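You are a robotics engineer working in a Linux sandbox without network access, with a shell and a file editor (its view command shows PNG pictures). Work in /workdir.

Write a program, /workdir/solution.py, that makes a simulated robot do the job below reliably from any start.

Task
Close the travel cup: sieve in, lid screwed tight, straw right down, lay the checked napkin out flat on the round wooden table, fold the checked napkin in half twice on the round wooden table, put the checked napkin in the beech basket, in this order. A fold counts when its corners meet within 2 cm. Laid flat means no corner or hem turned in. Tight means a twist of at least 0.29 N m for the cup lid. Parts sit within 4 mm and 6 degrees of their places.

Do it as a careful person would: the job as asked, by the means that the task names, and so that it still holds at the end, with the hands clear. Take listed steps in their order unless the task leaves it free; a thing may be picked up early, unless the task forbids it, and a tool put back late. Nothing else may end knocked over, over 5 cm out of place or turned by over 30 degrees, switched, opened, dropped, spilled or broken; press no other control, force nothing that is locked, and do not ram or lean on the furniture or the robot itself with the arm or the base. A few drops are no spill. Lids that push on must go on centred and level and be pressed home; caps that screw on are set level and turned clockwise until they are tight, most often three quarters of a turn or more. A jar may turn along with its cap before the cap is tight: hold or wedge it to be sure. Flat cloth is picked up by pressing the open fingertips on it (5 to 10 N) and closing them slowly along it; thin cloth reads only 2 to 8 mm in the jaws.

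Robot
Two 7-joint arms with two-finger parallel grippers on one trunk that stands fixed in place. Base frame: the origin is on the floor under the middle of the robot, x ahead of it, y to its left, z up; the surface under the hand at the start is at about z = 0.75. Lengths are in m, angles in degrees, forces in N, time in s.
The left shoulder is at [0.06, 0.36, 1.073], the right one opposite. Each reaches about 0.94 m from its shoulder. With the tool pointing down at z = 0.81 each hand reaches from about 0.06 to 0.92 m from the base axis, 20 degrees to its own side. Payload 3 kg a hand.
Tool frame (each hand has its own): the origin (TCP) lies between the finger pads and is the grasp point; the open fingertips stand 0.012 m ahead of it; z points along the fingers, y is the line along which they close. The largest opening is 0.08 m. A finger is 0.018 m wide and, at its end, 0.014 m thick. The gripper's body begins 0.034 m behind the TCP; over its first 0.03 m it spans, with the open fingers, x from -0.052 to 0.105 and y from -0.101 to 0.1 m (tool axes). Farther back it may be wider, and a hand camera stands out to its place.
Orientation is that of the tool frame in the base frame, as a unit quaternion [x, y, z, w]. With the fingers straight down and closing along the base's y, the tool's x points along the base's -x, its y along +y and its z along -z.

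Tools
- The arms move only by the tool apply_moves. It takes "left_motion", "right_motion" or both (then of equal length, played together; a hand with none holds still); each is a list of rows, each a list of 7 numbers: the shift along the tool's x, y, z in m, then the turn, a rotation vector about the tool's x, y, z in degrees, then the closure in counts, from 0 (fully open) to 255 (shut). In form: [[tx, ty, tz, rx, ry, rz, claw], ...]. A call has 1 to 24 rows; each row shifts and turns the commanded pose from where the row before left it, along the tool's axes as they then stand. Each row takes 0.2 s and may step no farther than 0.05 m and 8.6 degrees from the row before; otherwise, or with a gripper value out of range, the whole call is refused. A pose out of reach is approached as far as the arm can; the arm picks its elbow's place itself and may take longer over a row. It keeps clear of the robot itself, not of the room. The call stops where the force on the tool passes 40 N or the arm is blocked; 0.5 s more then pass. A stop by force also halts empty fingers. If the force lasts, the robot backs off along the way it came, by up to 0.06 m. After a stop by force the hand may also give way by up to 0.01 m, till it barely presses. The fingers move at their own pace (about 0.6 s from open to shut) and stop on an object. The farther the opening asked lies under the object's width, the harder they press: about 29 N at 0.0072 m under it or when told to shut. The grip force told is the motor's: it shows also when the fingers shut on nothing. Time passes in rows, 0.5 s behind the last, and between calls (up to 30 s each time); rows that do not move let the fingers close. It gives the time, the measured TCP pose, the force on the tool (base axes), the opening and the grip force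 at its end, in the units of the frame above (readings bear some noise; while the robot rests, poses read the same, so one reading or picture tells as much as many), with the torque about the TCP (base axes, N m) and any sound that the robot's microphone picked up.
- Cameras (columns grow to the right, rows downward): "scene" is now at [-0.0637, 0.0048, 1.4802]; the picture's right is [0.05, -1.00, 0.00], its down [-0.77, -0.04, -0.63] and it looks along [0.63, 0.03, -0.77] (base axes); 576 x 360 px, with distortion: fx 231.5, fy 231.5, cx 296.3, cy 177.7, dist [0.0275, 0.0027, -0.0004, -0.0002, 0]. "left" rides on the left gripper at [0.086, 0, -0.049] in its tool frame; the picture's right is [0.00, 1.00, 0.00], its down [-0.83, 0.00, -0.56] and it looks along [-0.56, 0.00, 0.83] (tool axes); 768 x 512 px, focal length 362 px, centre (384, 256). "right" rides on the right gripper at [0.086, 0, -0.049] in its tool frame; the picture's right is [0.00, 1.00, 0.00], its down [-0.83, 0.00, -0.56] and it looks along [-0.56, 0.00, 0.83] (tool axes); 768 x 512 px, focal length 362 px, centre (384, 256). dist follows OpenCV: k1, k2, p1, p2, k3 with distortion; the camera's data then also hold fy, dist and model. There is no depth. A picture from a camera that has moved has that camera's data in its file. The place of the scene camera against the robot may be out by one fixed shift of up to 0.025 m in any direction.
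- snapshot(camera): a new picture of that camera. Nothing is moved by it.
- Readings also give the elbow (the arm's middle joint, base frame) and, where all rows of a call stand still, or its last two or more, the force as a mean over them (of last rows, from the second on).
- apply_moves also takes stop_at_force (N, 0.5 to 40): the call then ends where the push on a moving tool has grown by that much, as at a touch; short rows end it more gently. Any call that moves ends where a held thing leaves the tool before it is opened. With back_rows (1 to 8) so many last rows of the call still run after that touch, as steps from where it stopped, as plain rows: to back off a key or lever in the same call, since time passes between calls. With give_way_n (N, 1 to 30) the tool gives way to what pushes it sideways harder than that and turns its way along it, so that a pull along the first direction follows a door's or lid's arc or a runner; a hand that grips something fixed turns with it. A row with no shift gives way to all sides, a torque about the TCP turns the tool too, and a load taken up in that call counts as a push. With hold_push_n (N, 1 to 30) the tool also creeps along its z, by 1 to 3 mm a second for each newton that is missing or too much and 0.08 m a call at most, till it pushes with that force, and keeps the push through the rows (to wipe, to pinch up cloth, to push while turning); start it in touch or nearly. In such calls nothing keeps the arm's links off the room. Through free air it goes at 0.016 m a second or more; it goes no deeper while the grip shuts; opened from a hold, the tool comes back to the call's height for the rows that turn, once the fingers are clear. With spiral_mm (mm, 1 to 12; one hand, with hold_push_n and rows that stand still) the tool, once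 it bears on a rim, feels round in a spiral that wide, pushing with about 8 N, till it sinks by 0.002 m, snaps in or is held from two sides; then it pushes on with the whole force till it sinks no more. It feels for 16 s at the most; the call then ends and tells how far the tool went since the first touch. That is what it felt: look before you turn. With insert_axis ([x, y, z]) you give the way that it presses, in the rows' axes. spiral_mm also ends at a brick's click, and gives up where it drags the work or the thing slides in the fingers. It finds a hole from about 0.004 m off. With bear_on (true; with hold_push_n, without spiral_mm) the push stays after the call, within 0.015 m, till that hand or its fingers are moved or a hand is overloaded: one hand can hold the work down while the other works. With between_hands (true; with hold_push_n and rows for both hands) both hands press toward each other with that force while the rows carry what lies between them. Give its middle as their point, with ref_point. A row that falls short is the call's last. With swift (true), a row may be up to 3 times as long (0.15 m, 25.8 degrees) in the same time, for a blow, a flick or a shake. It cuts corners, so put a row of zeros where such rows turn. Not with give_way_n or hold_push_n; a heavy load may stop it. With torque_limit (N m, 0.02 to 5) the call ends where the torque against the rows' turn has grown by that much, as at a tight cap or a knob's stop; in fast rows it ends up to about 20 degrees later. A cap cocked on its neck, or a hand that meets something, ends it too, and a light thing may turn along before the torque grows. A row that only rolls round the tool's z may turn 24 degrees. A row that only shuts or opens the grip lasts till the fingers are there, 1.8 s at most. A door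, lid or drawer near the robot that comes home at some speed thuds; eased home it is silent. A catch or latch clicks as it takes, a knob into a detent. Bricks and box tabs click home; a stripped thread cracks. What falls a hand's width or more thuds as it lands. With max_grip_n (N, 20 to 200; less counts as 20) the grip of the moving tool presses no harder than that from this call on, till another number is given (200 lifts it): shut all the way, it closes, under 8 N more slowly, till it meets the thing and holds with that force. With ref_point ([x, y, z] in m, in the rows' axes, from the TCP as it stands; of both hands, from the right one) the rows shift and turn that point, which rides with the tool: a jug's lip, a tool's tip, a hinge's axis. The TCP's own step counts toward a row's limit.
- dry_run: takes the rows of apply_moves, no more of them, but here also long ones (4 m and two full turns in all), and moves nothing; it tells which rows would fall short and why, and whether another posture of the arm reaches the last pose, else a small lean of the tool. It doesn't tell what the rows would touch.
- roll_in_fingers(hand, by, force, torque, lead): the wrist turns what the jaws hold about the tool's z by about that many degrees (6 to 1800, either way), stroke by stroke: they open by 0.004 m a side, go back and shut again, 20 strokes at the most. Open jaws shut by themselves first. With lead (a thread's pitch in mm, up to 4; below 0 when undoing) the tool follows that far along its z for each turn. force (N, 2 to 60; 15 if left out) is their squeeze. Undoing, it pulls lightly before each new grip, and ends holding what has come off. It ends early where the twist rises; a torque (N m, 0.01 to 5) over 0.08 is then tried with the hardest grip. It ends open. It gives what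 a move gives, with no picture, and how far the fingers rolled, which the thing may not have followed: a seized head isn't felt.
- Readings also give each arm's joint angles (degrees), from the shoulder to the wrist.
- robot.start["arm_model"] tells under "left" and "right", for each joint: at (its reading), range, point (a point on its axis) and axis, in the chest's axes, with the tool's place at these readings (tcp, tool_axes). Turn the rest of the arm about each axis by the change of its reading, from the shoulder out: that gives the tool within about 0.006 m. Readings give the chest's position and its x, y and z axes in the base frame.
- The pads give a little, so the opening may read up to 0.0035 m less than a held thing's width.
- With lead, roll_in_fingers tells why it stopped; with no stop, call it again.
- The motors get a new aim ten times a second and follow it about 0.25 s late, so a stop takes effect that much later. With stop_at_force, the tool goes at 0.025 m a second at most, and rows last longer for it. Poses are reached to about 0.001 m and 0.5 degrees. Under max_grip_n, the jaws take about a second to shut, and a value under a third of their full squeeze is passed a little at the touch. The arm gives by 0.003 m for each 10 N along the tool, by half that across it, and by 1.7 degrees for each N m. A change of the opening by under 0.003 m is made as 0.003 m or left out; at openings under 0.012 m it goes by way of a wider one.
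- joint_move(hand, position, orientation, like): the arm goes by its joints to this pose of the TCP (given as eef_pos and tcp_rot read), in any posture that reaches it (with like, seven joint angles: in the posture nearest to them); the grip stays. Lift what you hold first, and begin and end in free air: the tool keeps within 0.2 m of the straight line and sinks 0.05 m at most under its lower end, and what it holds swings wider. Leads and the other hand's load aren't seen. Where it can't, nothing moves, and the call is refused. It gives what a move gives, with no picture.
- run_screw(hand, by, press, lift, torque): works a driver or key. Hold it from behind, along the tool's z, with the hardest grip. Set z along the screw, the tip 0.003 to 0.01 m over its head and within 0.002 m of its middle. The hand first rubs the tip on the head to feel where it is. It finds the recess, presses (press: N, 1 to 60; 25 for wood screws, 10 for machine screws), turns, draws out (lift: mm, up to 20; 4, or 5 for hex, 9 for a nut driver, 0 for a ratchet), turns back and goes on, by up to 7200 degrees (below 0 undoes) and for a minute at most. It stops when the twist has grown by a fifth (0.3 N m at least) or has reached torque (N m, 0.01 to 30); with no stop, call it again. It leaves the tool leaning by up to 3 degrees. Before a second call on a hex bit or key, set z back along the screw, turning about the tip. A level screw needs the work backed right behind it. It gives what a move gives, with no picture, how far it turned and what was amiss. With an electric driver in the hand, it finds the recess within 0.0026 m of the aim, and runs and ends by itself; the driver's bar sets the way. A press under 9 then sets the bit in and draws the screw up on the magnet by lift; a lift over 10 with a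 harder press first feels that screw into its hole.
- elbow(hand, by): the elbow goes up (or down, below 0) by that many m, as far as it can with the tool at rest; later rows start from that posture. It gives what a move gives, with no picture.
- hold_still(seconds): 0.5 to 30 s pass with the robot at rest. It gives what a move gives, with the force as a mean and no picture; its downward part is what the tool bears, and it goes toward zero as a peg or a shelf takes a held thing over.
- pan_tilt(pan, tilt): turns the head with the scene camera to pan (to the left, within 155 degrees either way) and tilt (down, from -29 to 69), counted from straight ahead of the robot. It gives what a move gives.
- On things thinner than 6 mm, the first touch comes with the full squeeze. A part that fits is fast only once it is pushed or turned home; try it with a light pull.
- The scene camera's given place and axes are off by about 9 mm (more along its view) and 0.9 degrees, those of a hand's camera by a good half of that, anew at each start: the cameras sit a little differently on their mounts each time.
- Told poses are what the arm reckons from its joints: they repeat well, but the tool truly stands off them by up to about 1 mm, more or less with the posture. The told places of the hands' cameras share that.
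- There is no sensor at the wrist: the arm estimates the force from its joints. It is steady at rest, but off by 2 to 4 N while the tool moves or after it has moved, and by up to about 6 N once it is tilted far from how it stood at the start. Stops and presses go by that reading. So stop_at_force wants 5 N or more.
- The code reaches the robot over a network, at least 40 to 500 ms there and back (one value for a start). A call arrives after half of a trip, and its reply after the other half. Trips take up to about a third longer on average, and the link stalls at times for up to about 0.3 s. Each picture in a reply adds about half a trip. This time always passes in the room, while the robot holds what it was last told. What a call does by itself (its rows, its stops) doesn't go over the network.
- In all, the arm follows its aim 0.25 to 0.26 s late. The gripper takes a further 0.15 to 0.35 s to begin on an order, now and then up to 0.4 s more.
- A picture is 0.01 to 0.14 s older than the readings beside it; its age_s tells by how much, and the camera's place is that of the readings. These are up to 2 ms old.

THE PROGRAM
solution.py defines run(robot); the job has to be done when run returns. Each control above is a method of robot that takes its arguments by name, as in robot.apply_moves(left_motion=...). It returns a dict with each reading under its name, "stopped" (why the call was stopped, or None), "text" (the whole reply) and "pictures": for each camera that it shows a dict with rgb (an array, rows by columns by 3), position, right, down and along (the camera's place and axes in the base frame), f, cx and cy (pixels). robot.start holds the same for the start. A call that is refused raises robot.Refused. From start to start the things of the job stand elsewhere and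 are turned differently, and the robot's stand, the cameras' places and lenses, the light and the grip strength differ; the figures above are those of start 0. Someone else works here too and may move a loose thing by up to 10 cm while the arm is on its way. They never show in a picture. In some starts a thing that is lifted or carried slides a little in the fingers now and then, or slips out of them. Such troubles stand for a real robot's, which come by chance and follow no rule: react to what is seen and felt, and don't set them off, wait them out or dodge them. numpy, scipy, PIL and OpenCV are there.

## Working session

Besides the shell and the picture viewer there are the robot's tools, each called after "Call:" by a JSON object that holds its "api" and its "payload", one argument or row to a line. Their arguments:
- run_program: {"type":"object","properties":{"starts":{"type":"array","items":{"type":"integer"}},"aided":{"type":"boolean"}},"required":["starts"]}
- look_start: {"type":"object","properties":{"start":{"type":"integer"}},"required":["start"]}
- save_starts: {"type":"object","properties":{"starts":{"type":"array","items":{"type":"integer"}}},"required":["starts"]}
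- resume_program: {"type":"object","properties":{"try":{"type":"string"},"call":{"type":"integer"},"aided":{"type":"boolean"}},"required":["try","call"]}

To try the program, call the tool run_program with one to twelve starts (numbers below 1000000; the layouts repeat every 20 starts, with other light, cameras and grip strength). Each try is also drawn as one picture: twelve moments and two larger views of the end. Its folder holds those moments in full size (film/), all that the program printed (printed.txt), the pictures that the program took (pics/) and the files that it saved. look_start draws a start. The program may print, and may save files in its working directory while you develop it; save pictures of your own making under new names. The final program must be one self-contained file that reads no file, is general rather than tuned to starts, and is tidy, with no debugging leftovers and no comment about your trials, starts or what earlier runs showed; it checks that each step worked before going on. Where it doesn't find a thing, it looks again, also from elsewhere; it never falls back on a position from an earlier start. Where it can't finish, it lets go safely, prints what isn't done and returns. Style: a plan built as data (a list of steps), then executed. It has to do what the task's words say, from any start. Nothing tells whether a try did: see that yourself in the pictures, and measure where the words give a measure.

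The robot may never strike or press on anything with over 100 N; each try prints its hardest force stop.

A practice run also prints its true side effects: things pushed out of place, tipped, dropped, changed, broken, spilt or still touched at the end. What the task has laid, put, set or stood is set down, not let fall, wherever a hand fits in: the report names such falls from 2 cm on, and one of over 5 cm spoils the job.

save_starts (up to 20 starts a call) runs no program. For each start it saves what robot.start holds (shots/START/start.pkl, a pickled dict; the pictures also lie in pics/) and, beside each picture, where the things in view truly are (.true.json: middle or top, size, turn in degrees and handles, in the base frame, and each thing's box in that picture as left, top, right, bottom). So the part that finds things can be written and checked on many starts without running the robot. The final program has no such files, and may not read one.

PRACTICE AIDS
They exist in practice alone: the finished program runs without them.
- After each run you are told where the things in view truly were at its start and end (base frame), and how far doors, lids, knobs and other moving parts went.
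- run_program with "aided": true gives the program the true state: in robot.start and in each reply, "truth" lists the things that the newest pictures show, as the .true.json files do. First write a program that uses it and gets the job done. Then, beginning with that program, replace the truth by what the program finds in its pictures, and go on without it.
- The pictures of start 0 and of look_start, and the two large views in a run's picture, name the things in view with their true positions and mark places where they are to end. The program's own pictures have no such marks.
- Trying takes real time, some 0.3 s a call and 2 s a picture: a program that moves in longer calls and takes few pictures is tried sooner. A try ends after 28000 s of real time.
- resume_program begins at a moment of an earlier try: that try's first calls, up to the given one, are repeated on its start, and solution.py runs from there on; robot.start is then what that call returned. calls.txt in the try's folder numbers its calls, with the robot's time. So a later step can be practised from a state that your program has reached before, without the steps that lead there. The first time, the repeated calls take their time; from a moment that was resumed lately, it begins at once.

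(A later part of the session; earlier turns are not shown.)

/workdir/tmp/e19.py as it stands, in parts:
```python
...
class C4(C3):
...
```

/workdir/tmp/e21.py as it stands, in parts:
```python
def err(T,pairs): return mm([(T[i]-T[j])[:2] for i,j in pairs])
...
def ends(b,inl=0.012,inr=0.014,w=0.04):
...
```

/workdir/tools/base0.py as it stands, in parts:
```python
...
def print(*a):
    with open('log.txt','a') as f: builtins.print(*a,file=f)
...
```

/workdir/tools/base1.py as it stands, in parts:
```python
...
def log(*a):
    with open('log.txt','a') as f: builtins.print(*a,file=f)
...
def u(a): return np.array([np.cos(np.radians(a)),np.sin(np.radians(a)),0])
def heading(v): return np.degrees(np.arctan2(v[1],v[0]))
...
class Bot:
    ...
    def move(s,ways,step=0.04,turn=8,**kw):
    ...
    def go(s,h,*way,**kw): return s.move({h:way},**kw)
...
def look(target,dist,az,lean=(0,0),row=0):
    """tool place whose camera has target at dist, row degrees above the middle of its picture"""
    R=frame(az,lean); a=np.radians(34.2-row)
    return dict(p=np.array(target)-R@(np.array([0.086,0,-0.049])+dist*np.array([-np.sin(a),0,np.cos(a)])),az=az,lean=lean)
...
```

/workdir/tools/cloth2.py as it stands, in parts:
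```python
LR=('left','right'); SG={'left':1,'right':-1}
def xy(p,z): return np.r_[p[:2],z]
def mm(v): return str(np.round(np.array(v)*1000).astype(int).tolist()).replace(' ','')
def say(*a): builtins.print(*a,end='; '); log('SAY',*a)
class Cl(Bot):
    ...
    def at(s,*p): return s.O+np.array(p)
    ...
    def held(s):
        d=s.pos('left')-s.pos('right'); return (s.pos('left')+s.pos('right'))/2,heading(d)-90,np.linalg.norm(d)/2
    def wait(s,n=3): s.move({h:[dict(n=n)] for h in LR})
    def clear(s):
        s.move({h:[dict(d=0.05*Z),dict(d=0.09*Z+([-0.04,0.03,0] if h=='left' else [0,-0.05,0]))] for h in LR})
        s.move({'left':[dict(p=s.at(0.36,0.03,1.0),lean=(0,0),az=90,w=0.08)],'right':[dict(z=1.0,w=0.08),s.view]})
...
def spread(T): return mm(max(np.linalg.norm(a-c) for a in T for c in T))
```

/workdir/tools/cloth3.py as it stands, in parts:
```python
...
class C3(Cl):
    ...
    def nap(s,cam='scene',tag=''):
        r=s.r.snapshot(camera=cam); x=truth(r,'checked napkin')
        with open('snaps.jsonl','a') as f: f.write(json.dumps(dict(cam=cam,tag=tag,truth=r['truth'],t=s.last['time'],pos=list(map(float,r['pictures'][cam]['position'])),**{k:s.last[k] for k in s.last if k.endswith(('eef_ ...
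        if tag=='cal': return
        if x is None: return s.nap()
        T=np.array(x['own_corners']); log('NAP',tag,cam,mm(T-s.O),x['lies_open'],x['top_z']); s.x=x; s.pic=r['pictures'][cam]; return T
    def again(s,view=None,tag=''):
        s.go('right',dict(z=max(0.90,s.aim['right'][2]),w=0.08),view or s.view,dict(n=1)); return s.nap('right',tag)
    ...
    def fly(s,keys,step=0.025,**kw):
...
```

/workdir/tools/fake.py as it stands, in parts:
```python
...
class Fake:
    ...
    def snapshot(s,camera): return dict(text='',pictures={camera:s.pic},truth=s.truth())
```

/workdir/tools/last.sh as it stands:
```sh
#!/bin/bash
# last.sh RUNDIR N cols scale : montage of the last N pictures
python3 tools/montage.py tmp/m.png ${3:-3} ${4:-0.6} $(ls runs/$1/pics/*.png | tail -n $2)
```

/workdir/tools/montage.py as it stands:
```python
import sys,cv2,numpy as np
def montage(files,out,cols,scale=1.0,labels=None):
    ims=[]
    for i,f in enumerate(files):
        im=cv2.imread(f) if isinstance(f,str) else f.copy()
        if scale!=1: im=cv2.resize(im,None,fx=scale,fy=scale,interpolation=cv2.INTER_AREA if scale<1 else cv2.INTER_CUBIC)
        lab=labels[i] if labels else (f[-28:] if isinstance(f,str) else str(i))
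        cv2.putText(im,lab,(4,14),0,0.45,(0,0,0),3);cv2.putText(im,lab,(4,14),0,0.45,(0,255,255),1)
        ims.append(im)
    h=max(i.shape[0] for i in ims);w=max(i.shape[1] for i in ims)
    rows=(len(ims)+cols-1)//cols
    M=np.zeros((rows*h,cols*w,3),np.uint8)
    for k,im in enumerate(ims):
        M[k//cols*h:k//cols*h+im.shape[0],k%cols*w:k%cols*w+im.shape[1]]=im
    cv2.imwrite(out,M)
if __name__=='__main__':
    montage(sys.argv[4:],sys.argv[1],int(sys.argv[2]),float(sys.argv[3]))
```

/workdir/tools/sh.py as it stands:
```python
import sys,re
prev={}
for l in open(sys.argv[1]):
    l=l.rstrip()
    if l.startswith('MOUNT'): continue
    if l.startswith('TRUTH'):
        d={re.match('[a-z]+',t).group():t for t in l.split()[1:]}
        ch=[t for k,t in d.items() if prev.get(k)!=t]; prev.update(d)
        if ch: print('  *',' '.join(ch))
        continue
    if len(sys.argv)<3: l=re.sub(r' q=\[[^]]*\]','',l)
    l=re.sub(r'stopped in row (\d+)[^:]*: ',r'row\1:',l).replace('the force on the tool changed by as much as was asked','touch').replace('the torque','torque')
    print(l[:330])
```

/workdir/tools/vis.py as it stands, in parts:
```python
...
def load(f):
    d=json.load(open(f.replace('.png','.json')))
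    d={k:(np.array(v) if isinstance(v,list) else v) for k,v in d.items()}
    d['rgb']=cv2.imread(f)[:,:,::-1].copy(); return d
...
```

View /workdir/tmp/m.png

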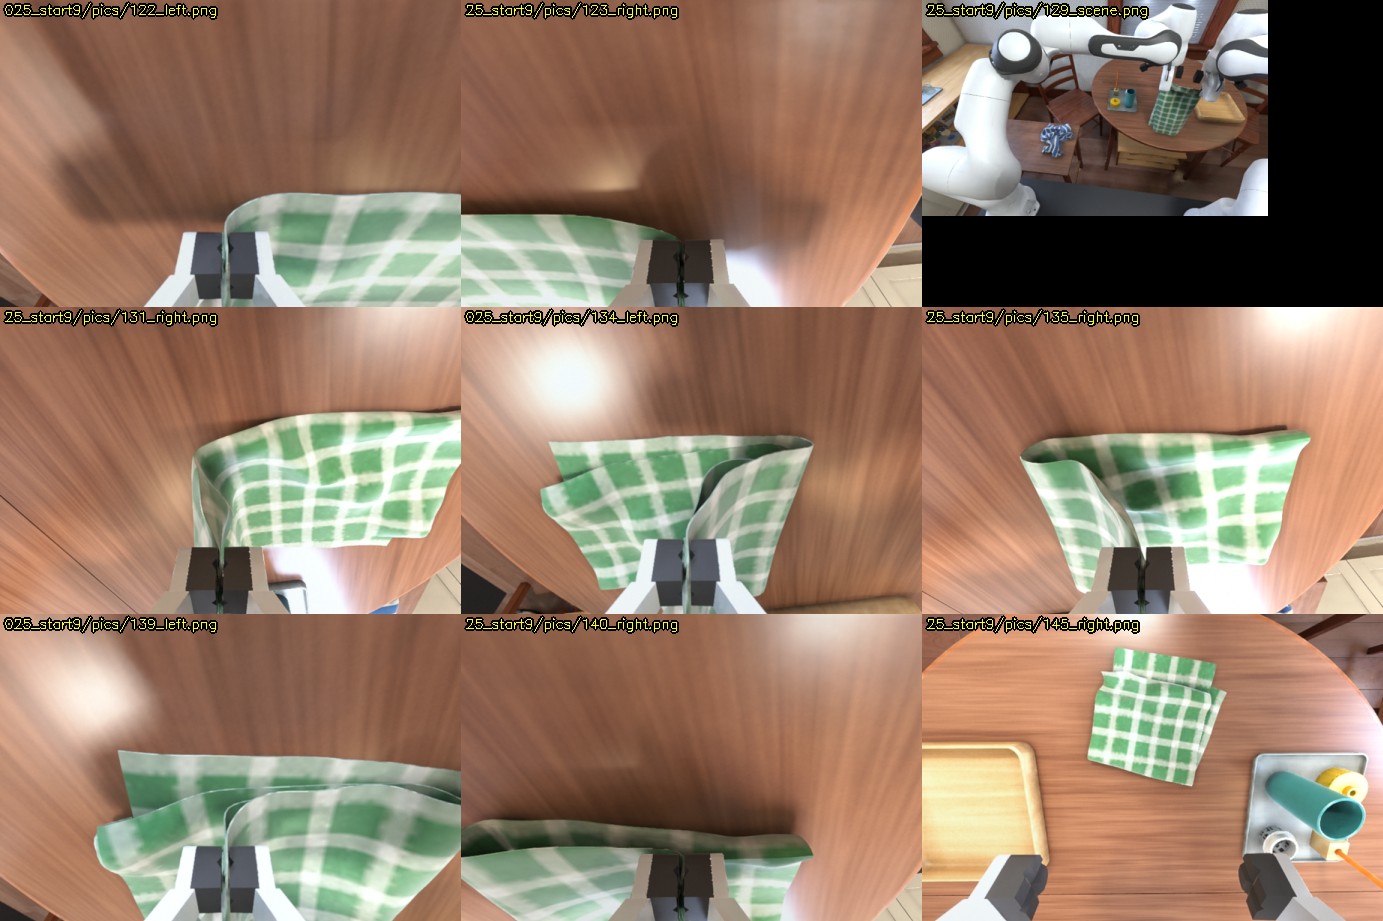

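```bash
cd /workdir && cat > tmp/e22.py <<'EOF'
def over(b,d,near,P,drag=0.14,flap=0.05,arc=0.09,zr=0.79,trail=0,push=0.0,wo=0.06,rise=0.0):
    c0,ph,g=b.held(); g-=0.0005; n=u(heading(d)+90); side=(c0-near)@n; b.hinge=True
    b.fly([(c0,0.778,ph,g),(c0-drag*d,0.778,ph,g)],0.015); c0=c0-drag*d; T=b.nap('right','dragged'); far=(T[1]+T[2])/2
    goal=far-flap*d+side*n; say('L',mm([(goal-c0)@d,(goal-c0)@n]),err(T,((2,1),)))
    keys=[(c0+(goal-c0)*(1-np.cos(a))/2,0.778+(zr-0.778)*a/np.pi+arc*np.sin(a),ph,g) for a in np.linspace(0,np.pi,11)]
    b.fly(keys[:6],0.02); b.nap('left','arc'); b.fly(keys[5:],0.015); b.wait(2)
    if trail: b.move({h:[dict(lean=-trail*d[:2])] for h in LR})
    b.nap('left','over'); T3=b.nap('right','over'); say('bottom',mm((T3[1]+T3[2])/2-far),'lean',np.round(b.aim['left'][4:6]).tolist())
    b.move({h:[dict(w=wo,d=push*d+rise*Z,n=5),dict(n=3)] for h in LR},step=0.012); b.nap('left','open'); b.nap('right','open'); b.move({h:[dict(d=0.04*Z,n=3)] for h in LR}); b.hinge=False; b.clear()
    T=b.nap('right','fold2'); say('FOLD2',spread(T),mm([[(p-far)@d,(p-far)@n] for p in T]),b.x['top_z'])
    return T
EOF
cat > tmp/r21.py <<'EOF'
def run(robot):
    try:
        robot.start['truth']=robot.snapshot(camera='scene')['truth']
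        b=C4(robot); b.view=look(b.at(0.50,-0.36,0.75),0.36,180,20*u(180)[:2],8)
        d,near,P=ends(b,w=0.05); T=over(b,d,near,P,flap=0.047,zr=0.795,wo=0.08,push=0.02)
    except StopIteration: say('gave up')
    except Exception as e:
        import traceback; log(traceback.format_exc()); say('CRASH',repr(e)[:80])
EOF
cat tools/base1.py tools/cloth1.py tools/cloth2.py tools/cloth3.py tmp/e19.py tmp/e21.py tmp/e22.py tmp/r21.py > solution.py
```

```text
(no output)
```

Call:
{"api": "resume_program", "payload": {
  "try": "024_start9",
  "call": 83,
  "aided": true
}}

```text
start 9: the program ran to its end; ended at 222 s after 29 calls; force stops 1, the hardest at 40 N; side effects: none; picture: runs/026_start9/film.png
truly, at the start (base frame, m): travel cup middle [0.661, -0.091, 0.814], turned -90.0 degrees; pip sieve middle [0.758, -0.093, 0.773], turned -90.0 degrees; drinking straw middle [0.761, -0.006, 0.849], turned -90.0 degrees; cup lid middle [0.661, -0.004, 0.774], turned -90.0 degrees; checked napkin middle [0.598, -0.329, 0.767], its own corners [[0.7, -0.27, 0.752], [0.692, -0.36, 0.751], [0.613, -0.484, 0.751], [0.507, -0.289, 0.752]], 32% lying open; round wooden table top [0.883, -0.331, 0.75], turned -90.0 degrees; beech basket inside top [0.701, -0.606, 0.755], turned -90.0 degrees
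truly, at the end (base frame, m): travel cup middle [0.661, -0.091, 0.814], turned -90.0 degrees; pip sieve middle [0.758, -0.093, 0.773], turned -90.0 degrees; drinking straw middle [0.761, -0.006, 0.849], turned -90.0 degrees; cup lid middle [0.661, -0.004, 0.774], turned -90.0 degrees; checked napkin middle [0.578, -0.281, 0.756], its own corners [[0.647, -0.208, 0.765], [0.654, -0.21, 0.751], [0.666, -0.223, 0.751], [0.641, -0.216, 0.765]], 24% lying open; round wooden table top [0.883, -0.331, 0.75], turned -90.0 degrees; beech basket inside top [0.701, -0.606, 0.755], turned -90.0 degrees; cup tray middle [0.706, -0.051, 0.772], turned -90.0 degrees; beech basket middle [0.701, -0.606, 0.77], turned -90.0 degrees
TURNED -11.5 [[4,-6],[6,-7]] [386,-400,751] [35,142,0]; stop; held [(0.0019, 37.1), (0.003, 36.7)]; L [245,1] [[12,-12]]; short [129,122]; bottom [-3,1,0] lean [5.0, -1.0]; FOLD2 29 [[-17,6],[-10,5],[4,-5],[-22,-3]] 0.78;
```

```bash
cd /workdir && tools/last.sh 026_start9 6
```

```text
(no output)
```

View /workdir/tmp/m.png

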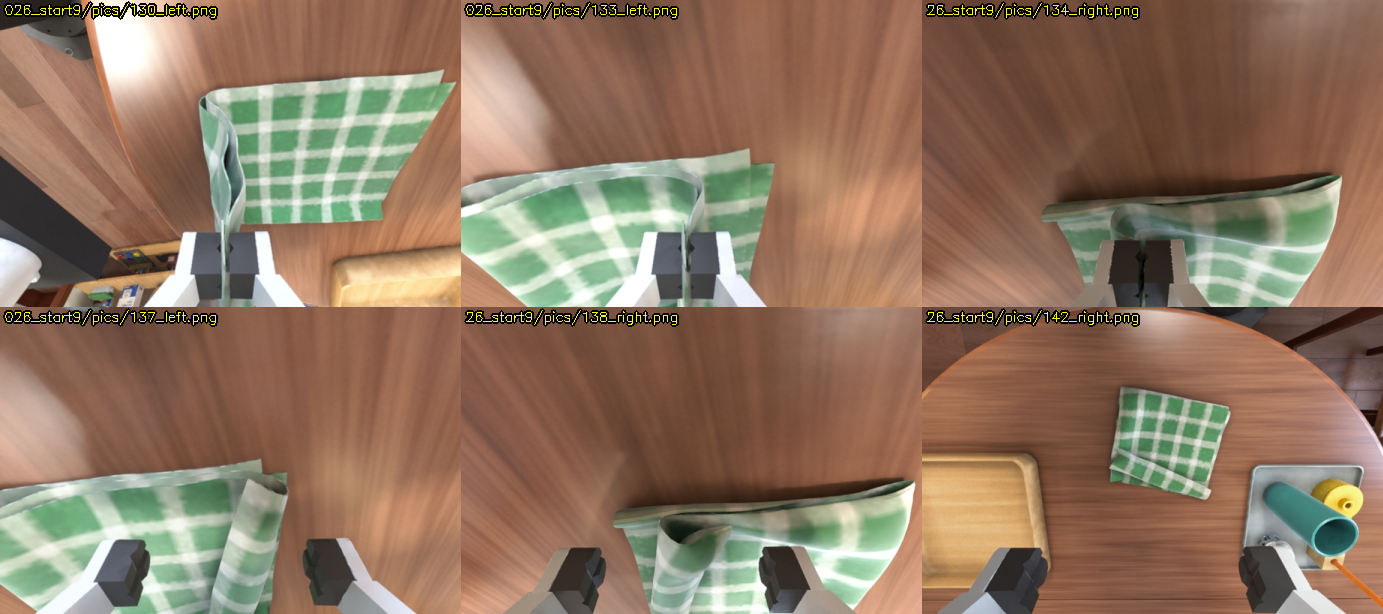

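```bash
cd /workdir && tail -1 runs/026_start9/snaps.jsonl | python3 -c "
import json,sys
s=json.loads(sys.stdin.read())
for x in s['truth']:
    if 'napkin' in x['name']: print(x)
"; python3 -c "
import pickle;s=pickle.load(open('shots/0/start.pkl','rb'))
for j in s['arm_model']['right']['joints'] if 'joints' in s['arm_model']['right'] else s['arm_model']['right']: print(j)
"; cat tools/kin.py; python3 tools/sh.py runs/026_start9/log.txt | sed -n 8,34p | cut -c1-210; grep -n -A3 "SAY short" runs/026_start9/log.txt | cut -c1-300; grep -A3 DRY runs/026_start9/log.txt | cut -c1-400
```

```text
{'name': 'checked napkin', 'centre': [0.578, -0.281, 0.756], 'corners': [[0.666, -0.223, 0.751], [0.516, -0.192, 0.767], [0.485, -0.351, 0.752], [0.631, -0.371, 0.767]], 'top_z': 0.78, 'own_corners': [[0.647, -0.208, 0.765], [0.654, -0.21, 0.751], [0.666, -0.223, 0.751], [0.641, -0.216, 0.765]], 'lies_open': 0.24}
at
range
point
axis
slides
tcp
tool_axes
import pickle,numpy as np,sys
from scipy.spatial.transform import Rotation as Rot
from scipy.optimize import least_squares
sys.path.insert(0,'/workdir/tools')
from base1 import frame,u
M=pickle.load(open('/workdir/shots/0/start.pkl','rb'))['arm_model']
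def fk(h,q):
    m=M[h]; R=np.eye(3); t=np.zeros(3); pts=[]
    for a,p,ax,x in zip(m['at'],m['point'],m['axis'],q):
        pts.append(R@p+t)
        Q=Rot.from_rotvec(np.array(ax)*(x-a),degrees=True).as_matrix(); t=t+R@(p-Q@p); R=R@Q
    return R@m['tcp']+t+[0,0,1.073],R@np.array(m['tool_axes']).T,np.array(pts)+[0,0,1.073]
def ik(h,p,R,q0,wt=0.0002):
    lo,hi=np.array(M[h]['range']).T
    def f(q):
        a,A,_=fk(h,q); return np.r_[a-p,0.2*Rot.from_matrix(A@R.T).as_rotvec(),wt*np.radians(q-q0)]
    r=least_squares(f,np.clip(q0,lo+3,hi-3),bounds=(lo+2,hi-2)); return r.x,np.linalg.norm(r.fun[:6])
t=187.2 r [0.4605,-0.3399,0.7673] az=259 e=[-0.1,1.2,0.3][0.1,-0.3,0.3] F=[-1.3,-1.6,0.2] T=0.19 w=0.0496 g=0.1
t=187.2 l [0.4962,-0.199,0.7659] az=79 e=[1.1,0.1,-1.1][0.4,-0.2,0.1] F=[-1.4,-0.9,0.5] T=0.02 w=0.05 g=0.1
t=188.9 r [0.4604,-0.3405,0.7629] az=258 e=[-0.2,0.6,-4.1][-0.1,-0.7,0.3] F=[-0.8,-2.4,10.2] T=0.2 w=0.0496 g=0.8
t=188.9 l [0.4965,-0.1986,0.7633] az=79 e=[1.4,0.5,-3.7][0.3,-0.3,-0.0] F=[-3.6,3.1,9.4] T=0.05 w=0.0503 g=1.1
t=190.5 r [0.4667,-0.3406,0.763] az=259 e=[-16.0,5.0,2.8][0.1,-0.5,0.1] F=[-3.3,-0.2,4.4] T=0.02 w=0.0296 g=0.2 row5:the force on the tool passed its limit at 40 N (the readings are from after the stop) ['stops
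t=190.5 l [0.5027,-0.201,0.7636] az=79 e=[-14.9,2.7,3.0][0.1,0.1,0.0] F=[-2.6,0.0,2.4] T=-0.11 w=0.0281 g=0.0 row5:the force on the tool passed its limit at 40 N (the readings are from after the stop) ['stops s
SAY stop
t=193.0 r [0.479,-0.3429,0.7631] az=259 e=[0.2,0.2,0.1][0.2,0.3,0.2] F=[-3.5,-2.7,13.7] T=0.07 w=0.0022 g=36.8  ['stops so far: 1,the hardest at 40 N']
t=193.0 l [0.5138,-0.2055,0.7635] az=78 e=[-0.2,-2.2,-0.1][-0.3,0.0,-0.4] F=[-4.0,-0.6,13.1] T=-0.08 w=0.003 g=36.3  ['stops so far: 1,the hardest at 40 N']
t=194.4 r [0.4782,-0.3434,0.7776] az=259 e=[-0.6,-0.3,-0.4][0.0,0.0,0.2] F=[-0.2,-0.6,-1.1] T=-0.1 w=0.0019 g=37.1  ['stops so far: 1,the hardest at 40 N']
t=194.4 l [0.5139,-0.2036,0.7752] az=79 e=[-0.3,-0.3,-2.8][0.0,-0.4,-0.0] F=[-3.0,-0.4,1.5] T=0.23 w=0.003 g=36.7  ['stops so far: 1,the hardest at 40 N']
SAY held [(0.0019, 37.1), (0.003, 36.7)]
NAP scooped2 left [[466,-238,766],[746,-294,751],[754,-302,751],[465,-245,762]] 0.45 0.784
NAP scooped2 right [[466,-238,766],[746,-294,751],[754,-302,751],[465,-245,762]] 0.45 0.784
t=198.3 l [0.3763,-0.1762,0.7782] az=76 e=[-0.3,-0.1,0.2][0.0,-0.3,-0.1] F=[-1.3,-0.8,0.3] T=0.05 w=0.003 g=36.9  ['stops so far: 1,the hardest at 40 N']
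t=198.3 r [0.3407,-0.3149,0.7786] az=256 e=[-0.4,0.1,0.6][-0.0,-0.1,0.2] F=[0.4,-1.9,-1.3] T=0.05 w=0.0019 g=36.8  ['stops so far: 1,the hardest at 40 N']
NAP dragged right [[329,-211,769],[607,-261,751],[619,-273,751],[328,-218,765]] 0.46 0.786
SAY L [245,1] [[12,-12]]
t=201.0 l [0.386,-0.1777,0.8136] az=76 e=[-110.9,22.2,-62.9][0.1,-0.4,-0.2] F=[-1.7,-2.1,-0.1] T=-0.06 w=0.003 g=36.9  ['stops so far: 1,the hardest at 40 N']
t=201.0 r [0.355,-0.3179,0.8209] az=255 e=[-106.5,20.8,-55.6][-0.2,-9.0,2.5] F=[-0.4,0.2,-1.8] T=0.01 w=0.0019 g=37.1  ['stops so far: 1,the hardest at 40 N']
SAY short [129,122]
time: 201.0
left_eef_pos: [0.386, -0.1777, 0.8136]
left_tcp_rot: [0.789, 0.614, -0.004, -0.001]
left_force: [-1.7, -2.1, -0.1]
left_ft_torque: [0.2, -0.18, -0.06]
left_width: 0.003
28:SAY short [129,122]
29-time: 201.0
30-left_eef_pos: [0.386, -0.1777, 0.8136]
31-left_tcp_rot: [0.789, 0.614, -0.004, -0.001]
DRY every row is in reach
t=203.7 l [0.4966,-0.2,0.8761] az=76 e=[-0.3,-0.1,-0.4][0.0,-0.1,-0.1] F=[-2.3,-1.5,0.9] T=-0.02 w=0.003 g=37.0 q=[24,46,34,90,-26,50,-39]  ['stops so far: 1,the hardest at 40 N']
t=203.7 r [0.4613,-0.3393,0.8777] az=256 e=[-0.2,-0.6,1.2][0.4,0.4,-0.1] F=[0.0,-0.9,-1.1] T=-0.01 w=0.0019 g=36.9 q=[-40,-3,44,156,5,26,-76]  ['stops so far: 1,the hardest at 40 N']
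NAP arc left [[450,-235,865],[604,-260,751],[616,-273,751],[448,-242,862]] 0.29 0.884
```

```bash
cd /workdir && python3 -c "
import pickle;s=pickle.load(open('shots/0/start.pkl','rb'))
print(s['arm_model']['right']['range'],s['arm_model']['left']['range'])
"; grep "^t=198.3\|^t=201.0\|^t=194.4" runs/026_start9/log.txt | sed 's/F=.*q=/q=/' | cut -c1-150; sed -n 32,52p runs/026_start9/log.txt | cut -c1-300 | grep -v "_force\|_torque\|chest\|width"; grep -h "^t=.* r " runs/0{19,20,21}_start*/log.txt | grep -o "q=\[[^]]*\]" | python3 -c "
import sys,numpy as np
Q=np.array([eval(l[2:]) for l in sys.stdin]);print(Q.min(0),Q.max(0))"
```

```text
[[-164.0, 164.0], [-99.0, 99.0], [-164.0, 164.0], [6.0, 174.0], [-164.0, 164.0], [-33.0, 179.0], [-209.0, 119.0]] [[-164.0, 164.0], [-99.0, 99.0], [-164.0, 164.0], [6.0, 174.0], [-164.0, 164.0], [-33.0, 179.0], [-209.0, 119.0]]
t=194.4 r [0.4782,-0.3434,0.7776] az=259 e=[-0.6,-0.3,-0.4][0.0,0.0,0.2] q=[-34,22,28,148,-41,16,-46]  ['stops so far: 1,the hardest at 40 N']
t=194.4 l [0.5139,-0.2036,0.7752] az=79 e=[-0.3,-0.3,-2.8][0.0,-0.4,-0.0] q=[30,59,28,79,-31,50,-35]  ['stops so far: 1,the hardest at 40 N']
t=198.3 l [0.3763,-0.1762,0.7782] az=76 e=[-0.3,-0.1,0.2][0.0,-0.3,-0.1] q=[31,44,29,108,-33,37,-24]  ['stops so far: 1,the hardest at 40 N']
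t=198.3 r [0.3407,-0.3149,0.7786] az=256 e=[-0.4,0.1,0.6][-0.0,-0.1,0.2] q=[-46,12,44,168,-26,15,-52]  ['stops so far: 1,the hardest at 40 N']
t=201.0 l [0.386,-0.1777,0.8136] az=76 e=[-110.9,22.2,-62.9][0.1,-0.4,-0.2] q=[29,41,31,108,-31,40,-26]  ['stops so far: 1,the hardest at 40 N']
t=201.0 r [0.355,-0.3179,0.8209] az=255 e=[-106.5,20.8,-55.6][-0.2,-9.0,2.5] q=[-35,-3,45,168,15,23,-80]  ['stops so far: 1,the hardest at 40 N']
left_joint angles: [28.7, 40.7, 31.4, 107.6, -30.9, 40.5, -26.2]
left_elbow: [0.267, 0.1979, 1.2662]
left hand out of reach, approached as far as the arm can: row 4 (row 4: the arm would meet the other arm; short by 0.009 m and 0.0 degrees)
right_eef_pos: [0.355, -0.3179, 0.8209]
right_tcp_rot: [-0.61, 0.788, 0.065, -0.049]
right_joint angles: [-35.4, -3.0, 45.3, 168.0, 15.4, 23.3, -80.4]
right_elbow: [0.128, -0.336, 1.392]
left joints allow a turn about the tool's z of: [200.0, -130.0]
right joints allow a turn about the tool's z of: [110.0, -130.0]
head pan, tilt: [7.3, 46.0]
stops so far: 1, the hardest at 40 N
[-164  -99  -76   24 -102   -3 -206] [ 66  83 156 174 102 112  91]
```

```bash
cd /workdir && tail -3 runs/026_start9/calls.txt; cat > tmp/r21.py <<'EOF'
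def run(robot):
    try:
        robot.start['truth']=robot.snapshot(camera='scene')['truth']
        b=C4(robot); b.view=look(b.at(0.50,-0.36,0.75),0.30,170,20*u(170)[:2],8); d=u(-11.5); n=u(78.5)
        T=b.nap('right','fold2'); far=(T[1]+T[2])/2; c=far-0.075*n
        b.go('left',look(b.at(0.60,-0.30,0.76),0.22,115,25*u(-65)[:2],8))
        b.go('right',dict(p=xy(c-0.075*d,0.82),az=168.5,lean=(0,0),w=0.08),dict(z=0.7705,n=4),dict(n=2)); b.nap('left','s0')
        b.go('right',dict(d=0.06*d),step=0.008); b.nap('left','s1'); b.go('right',dict(d=0.07*d),step=0.008); b.nap('left','s2'); b.go('right',dict(z=0.82))
        b.go('left',dict(p=b.at(0.36,0.03,1.0),lean=(0,0),az=90))
        T=b.again(tag='swept'); say('FOLD2',spread(T),mm([[(p-far)@d,(p-far)@n] for p in T]),b.x['top_z'])
    except StopIteration: say('gave up')
    except Exception as e:
        import traceback; log(traceback.format_exc()); say('CRASH',repr(e)[:80])
EOF
sed -i "s/extra=\[l for l in L\['text'\].split('\\\\n') if not l.startswith(('left','right','time','chest','head','truth','stopped'))\]/extra=[l for l in L['text'].split('\\\\n') if not l.startswith(('left_','right_','left joints','right joints','time','chest','head','truth','stop'))]/" tools/base1.py; grep -n "extra=" tools/base1.py
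cat tools/base1.py tools/cloth1.py tools/cloth2.py tools/cloth3.py tmp/e19.py tmp/e21.py tmp/e22.py tmp/r21.py > solution.py
```

```text
110 216.3 s apply_moves
111 221.3 s apply_moves
112 221.6 s snapshot
78:        extra=[l for l in L['text'].split('\n') if not l.startswith(('left_','right_','left joints','right joints','time','chest','head','truth','stop'))]
```

Call:
{"api": "resume_program", "payload": {
  "try": "026_start9",
  "call": 111,
  "aided": true
}}

```text
start 9: the program ran to its end; ended at 240 s after 13 calls; force stops 2, the hardest at 40 N; side effects: none; picture: runs/027_start9/film.png
truly, at the start (base frame, m): travel cup middle [0.661, -0.091, 0.814], turned -90.0 degrees; pip sieve middle [0.758, -0.093, 0.773], turned -90.0 degrees; drinking straw middle [0.761, -0.006, 0.849], turned -90.0 degrees; cup lid middle [0.661, -0.004, 0.774], turned -90.0 degrees; checked napkin middle [0.598, -0.329, 0.767], its own corners [[0.7, -0.27, 0.752], [0.692, -0.36, 0.751], [0.613, -0.484, 0.751], [0.507, -0.289, 0.752]], 32% lying open; round wooden table top [0.883, -0.331, 0.75], turned -90.0 degrees; beech basket inside top [0.701, -0.606, 0.755], turned -90.0 degrees
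truly, at the end (base frame, m): travel cup middle [0.661, -0.091, 0.814], turned -90.0 degrees; pip sieve middle [0.758, -0.093, 0.773], turned -90.0 degrees; drinking straw middle [0.761, -0.006, 0.849], turned -90.0 degrees; cup lid middle [0.661, -0.004, 0.774], turned -90.0 degrees; checked napkin middle [0.578, -0.281, 0.756], its own corners [[0.647, -0.208, 0.765], [0.654, -0.21, 0.751], [0.666, -0.223, 0.751], [0.641, -0.216, 0.765]], 24% lying open; round wooden table top [0.883, -0.331, 0.75], turned -90.0 degrees; beech basket inside top [0.701, -0.606, 0.755], turned -90.0 degrees; cup tray middle [0.706, -0.051, 0.772], turned -90.0 degrees; beech basket middle [0.701, -0.606, 0.77], turned -90.0 degrees
FOLD2 29 [[-14,6],[-7,5],[7,-5],[-19,-3]] 0.78;
```

```bash
cd /workdir && tools/last.sh 027_start9 4 2 0.8
```

```text
(no output)
```

View /workdir/tmp/m.png

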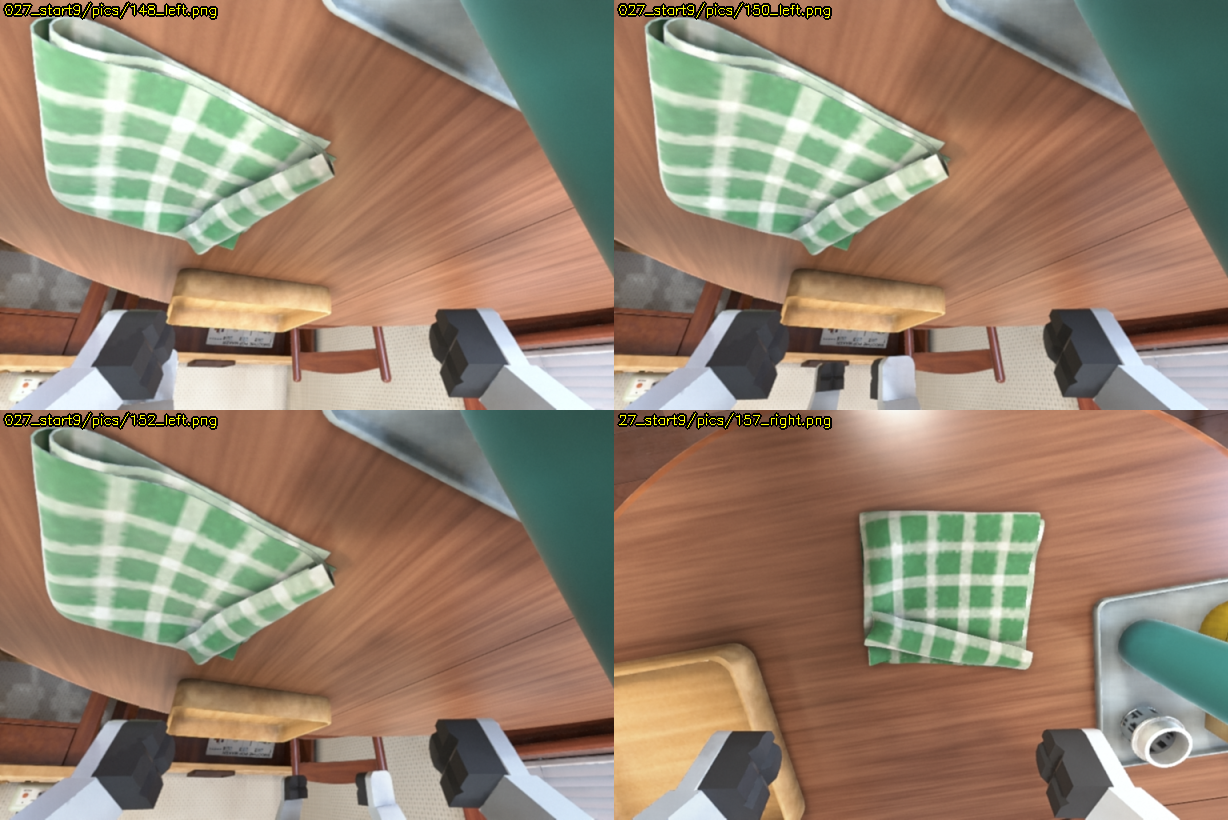

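```bash
cd /workdir && python3 tools/sh.py runs/027_start9/log.txt | cut -c1-330 | sed -n 2,5p; sed -i 's/b.go(.left.,look(b.at(0.60,-0.30,0.76),0.22,115,25\*u(-65)\[:2\],8))/b.go("left",look(b.at(0.60,-0.30,0.76),0.36,115,35*u(-65)[:2],8))/' tmp/r21.py; cat tools/base1.py tools/cloth1.py tools/cloth2.py tools/cloth3.py tmp/e19.py tmp/e21.py tmp/e22.py tmp/r21.py > solution.py
```

```text
t=224.9 l [0.62,-0.1834,0.8894] az=115 e=[0.8,0.6,-0.4][-0.0,0.0,0.2] F=[-1.1,1.7,-0.4] T=0.08 w=0.0795 g=0.1
t=226.9 r [0.5769,-0.2891,0.8793] az=171 e=[5.3,-14.1,108.8][2.5,-4.3,1.9] F=[0.3,-1.3,-0.4] T=-0.13 w=0.0799 g=0.0 row6:the force on the tool passed its limit at 40 N (the readings are from after the stop)
NAP s0 left [[597,-258,765],[604,-260,751],[616,-273,751],[591,-266,765]] 0.24 0.78
t=229.8 r [0.6359,-0.3015,0.8793] az=171 e=[0.2,-0.4,0.0][0.1,-0.1,-0.7] F=[0.0,-1.0,-0.9] T=0.06 w=0.0799 g=0.0
```

Call:
{"api": "resume_program", "payload": {
  "try": "026_start9",
  "call": 111,
  "aided": true
}}

```text
start 9: the program ran to its end; ended at 241 s after 13 calls; force stops 0; side effects: none; picture: runs/028_start9/film.png
truly, at the start (base frame, m): travel cup middle [0.661, -0.091, 0.814], turned -90.0 degrees; pip sieve middle [0.758, -0.093, 0.773], turned -90.0 degrees; drinking straw middle [0.761, -0.006, 0.849], turned -90.0 degrees; cup lid middle [0.661, -0.004, 0.774], turned -90.0 degrees; checked napkin middle [0.598, -0.329, 0.767], its own corners [[0.7, -0.27, 0.752], [0.692, -0.36, 0.751], [0.613, -0.484, 0.751], [0.507, -0.289, 0.752]], 32% lying open; round wooden table top [0.883, -0.331, 0.75], turned -90.0 degrees; beech basket inside top [0.701, -0.606, 0.755], turned -90.0 degrees
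truly, at the end (base frame, m): travel cup middle [0.661, -0.091, 0.814], turned -90.0 degrees; pip sieve middle [0.758, -0.093, 0.773], turned -90.0 degrees; drinking straw middle [0.761, -0.006, 0.849], turned -90.0 degrees; cup lid middle [0.661, -0.004, 0.774], turned -90.0 degrees; checked napkin middle [0.603, -0.287, 0.755], its own corners [[0.706, -0.213, 0.758], [0.657, -0.207, 0.751], [0.669, -0.219, 0.751], [0.703, -0.223, 0.762]], 28% lying open; round wooden table top [0.883, -0.331, 0.75], turned -90.0 degrees; beech basket inside top [0.701, -0.606, 0.755], turned -90.0 degrees; cup tray middle [0.706, -0.051, 0.772], turned -90.0 degrees; beech basket middle [0.701, -0.606, 0.77], turned -90.0 degrees
FOLD2 50 [[44,13],[-5,9],[9,-1],[43,2]] 0.776;
```

```bash
cd /workdir && tools/last.sh 028_start9 4 2 0.8
```

```text
(no output)
```

View /workdir/tmp/m.png

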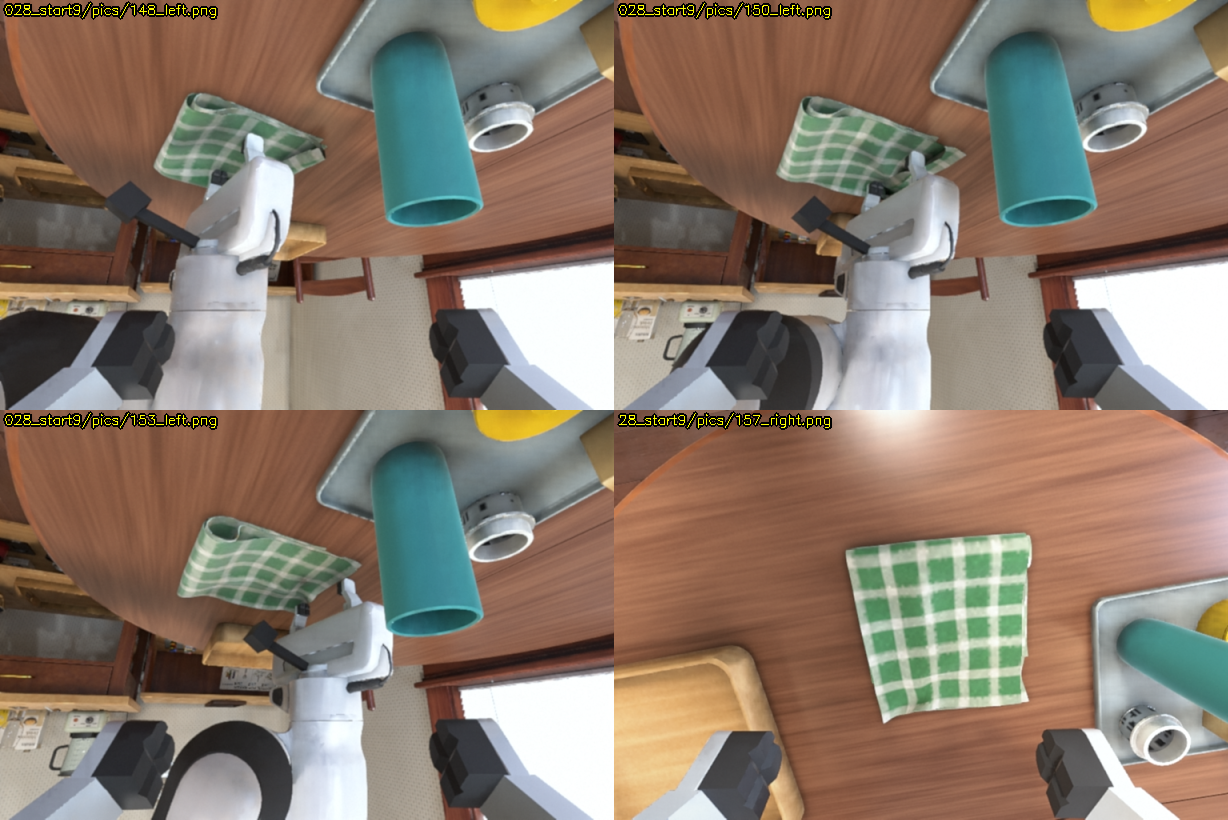

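```bash
cd /workdir && sed -n 90,100p runs/026_start9/calls.txt && cat > tmp/e23.py <<'EOF'
def both(b,c,z,ph,g,hinge=0,side=6,**kw):
    n=u(ph+90); return {h:dict(p=xy(c+SG[h]*g*n,z),az=ph+90*SG[h],lean=(hinge*u(ph)-SG[h]*side*n)[:2],**kw) for h in LR}
def play(b,ways,**kw):
    st=b.move({h:[w[h] for w in ways] for h in LR},**kw)
    if st or 'out of reach' in b.last['text']: say('BAD',(st or [l for l in b.last['text'].split('\n') if 'out of reach' in l][0])[:150])
def over2(b,far,flap=0.047,H=0.07,hinge0=-8):
    c0,ph,g=b.held(); d=u(ph); goal=c0+((far-c0)@d-flap)*d
    play(b,[both(b,c0+0.01*d,0.785,ph,g,hinge0),both(b,c0+H*d,0.775+H,ph,g),both(b,goal-H*d,0.770+H,ph,g),both(b,goal-0.001*d,0.771,ph,g,4,3),both(b,goal,0.769,ph,g,4,3,n=2)],step=0.015)
    b.move({h:[dict(n=4)] for h in LR},hold_push_n=6); T=b.nap('left','pinned'); b.nap('right','pinned'); say('bottom',mm((T[1]+T[2])/2-far),mm(b.held()[0]-goal))
    b.move({h:[dict(w=0.05,d=0.024*d,n=6),dict(n=2)] for h in LR},hold_push_n=6); b.nap('left','open'); b.nap('right','open')
    back=goal-0.026*d
    play(b,[both(b,goal+0.020*d,0.775,ph,g,4,3,n=2),both(b,goal+0.015*d,0.815,ph,g,4,3),both(b,back,0.815,ph,g,10,3,w=0.004),both(b,back,0.769,ph,g,10,3,n=4)],step=0.015)
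    b.move({h:[dict(n=4)] for h in LR},hold_push_n=6); b.nap('left','pin2'); b.nap('right','pin2')
    z=b.held()[0][2]
    b.move({h:[dict(w=0.08,d=0.038*d+0.001*Z,lean=(4*d-SG[h]*3*u(ph+90))[:2],n=10),dict(n=2)] for h in LR},hold_push_n=6); b.nap('left','spread'); b.nap('right','spread')
    b.move({h:[dict(d=0.04*Z,n=3)] for h in LR}); b.clear()
    T=b.nap('right','fold2'); say('FOLD2',spread(T),mm([[(p-far)@d,(p-far)@u(ph+90)] for p in T]),b.x['top_z'])
EOF
cat > tmp/r21.py <<'EOF'
def run(robot):
    try:
        robot.start['truth']=robot.snapshot(camera='scene')['truth']
        b=C4(robot); b.view=look(b.at(0.50,-0.36,0.75),0.32,170,20*u(170)[:2],8)
        T=b.nap('right'); over2(b,(T[1]+T[2])/2)
    except StopIteration: say('gave up')
    except Exception as e:
        import traceback; log(traceback.format_exc()); say('CRASH',repr(e)[:80])
EOF
cat tools/base1.py tools/cloth1.py tools/cloth2.py tools/cloth3.py tmp/e19.py tmp/e21.py tmp/e23.py tmp/r21.py > solution.py
```

```text
90 188.9 s apply_moves
91 190.5 s apply_moves
92 193.0 s apply_moves
93 194.4 s apply_moves
94 194.7 s snapshot
95 195.1 s snapshot
96 198.3 s apply_moves
97 198.6 s snapshot
98 201.0 s apply_moves
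99 201.4 s dry_run
100 203.7 s apply_moves
```

Call:
{"api": "resume_program", "payload": {
  "try": "026_start9",
  "call": 96,
  "aided": true
}}

```text
start 9: the program ran to its end; ended at 230 s after 20 calls; force stops 1, the hardest at 40 N; side effects: none; picture: runs/029_start9/film.png
truly, at the start (base frame, m): travel cup middle [0.661, -0.091, 0.814], turned -90.0 degrees; pip sieve middle [0.758, -0.093, 0.773], turned -90.0 degrees; drinking straw middle [0.761, -0.006, 0.849], turned -90.0 degrees; cup lid middle [0.661, -0.004, 0.774], turned -90.0 degrees; checked napkin middle [0.598, -0.329, 0.767], its own corners [[0.7, -0.27, 0.752], [0.692, -0.36, 0.751], [0.613, -0.484, 0.751], [0.507, -0.289, 0.752]], 32% lying open; round wooden table top [0.883, -0.331, 0.75], turned -90.0 degrees; beech basket inside top [0.701, -0.606, 0.755], turned -90.0 degrees
truly, at the end (base frame, m): travel cup middle [0.661, -0.091, 0.814], turned -90.0 degrees; pip sieve middle [0.758, -0.093, 0.773], turned -90.0 degrees; drinking straw middle [0.761, -0.006, 0.849], turned -90.0 degrees; cup lid middle [0.661, -0.004, 0.774], turned -90.0 degrees; checked napkin middle [0.562, -0.283, 0.753], its own corners [[0.657, -0.232, 0.762], [0.649, -0.206, 0.751], [0.661, -0.217, 0.751], [0.635, -0.23, 0.764]], 28% lying open; round wooden table top [0.883, -0.331, 0.75], turned -90.0 degrees; beech basket inside top [0.701, -0.606, 0.755], turned -90.0 degrees; cup tray middle [0.706, -0.051, 0.772], turned -90.0 degrees; beech basket middle [0.701, -0.606, 0.77], turned -90.0 degrees
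bottom [-2,3,0] [0,0,-11]; FOLD2 32 [[-2,-16],[-16,7],[-2,0],[-24,-20]] 0.769;
```

```bash
cd /workdir && tools/last.sh 029_start9 9
```

```text
(no output)
```

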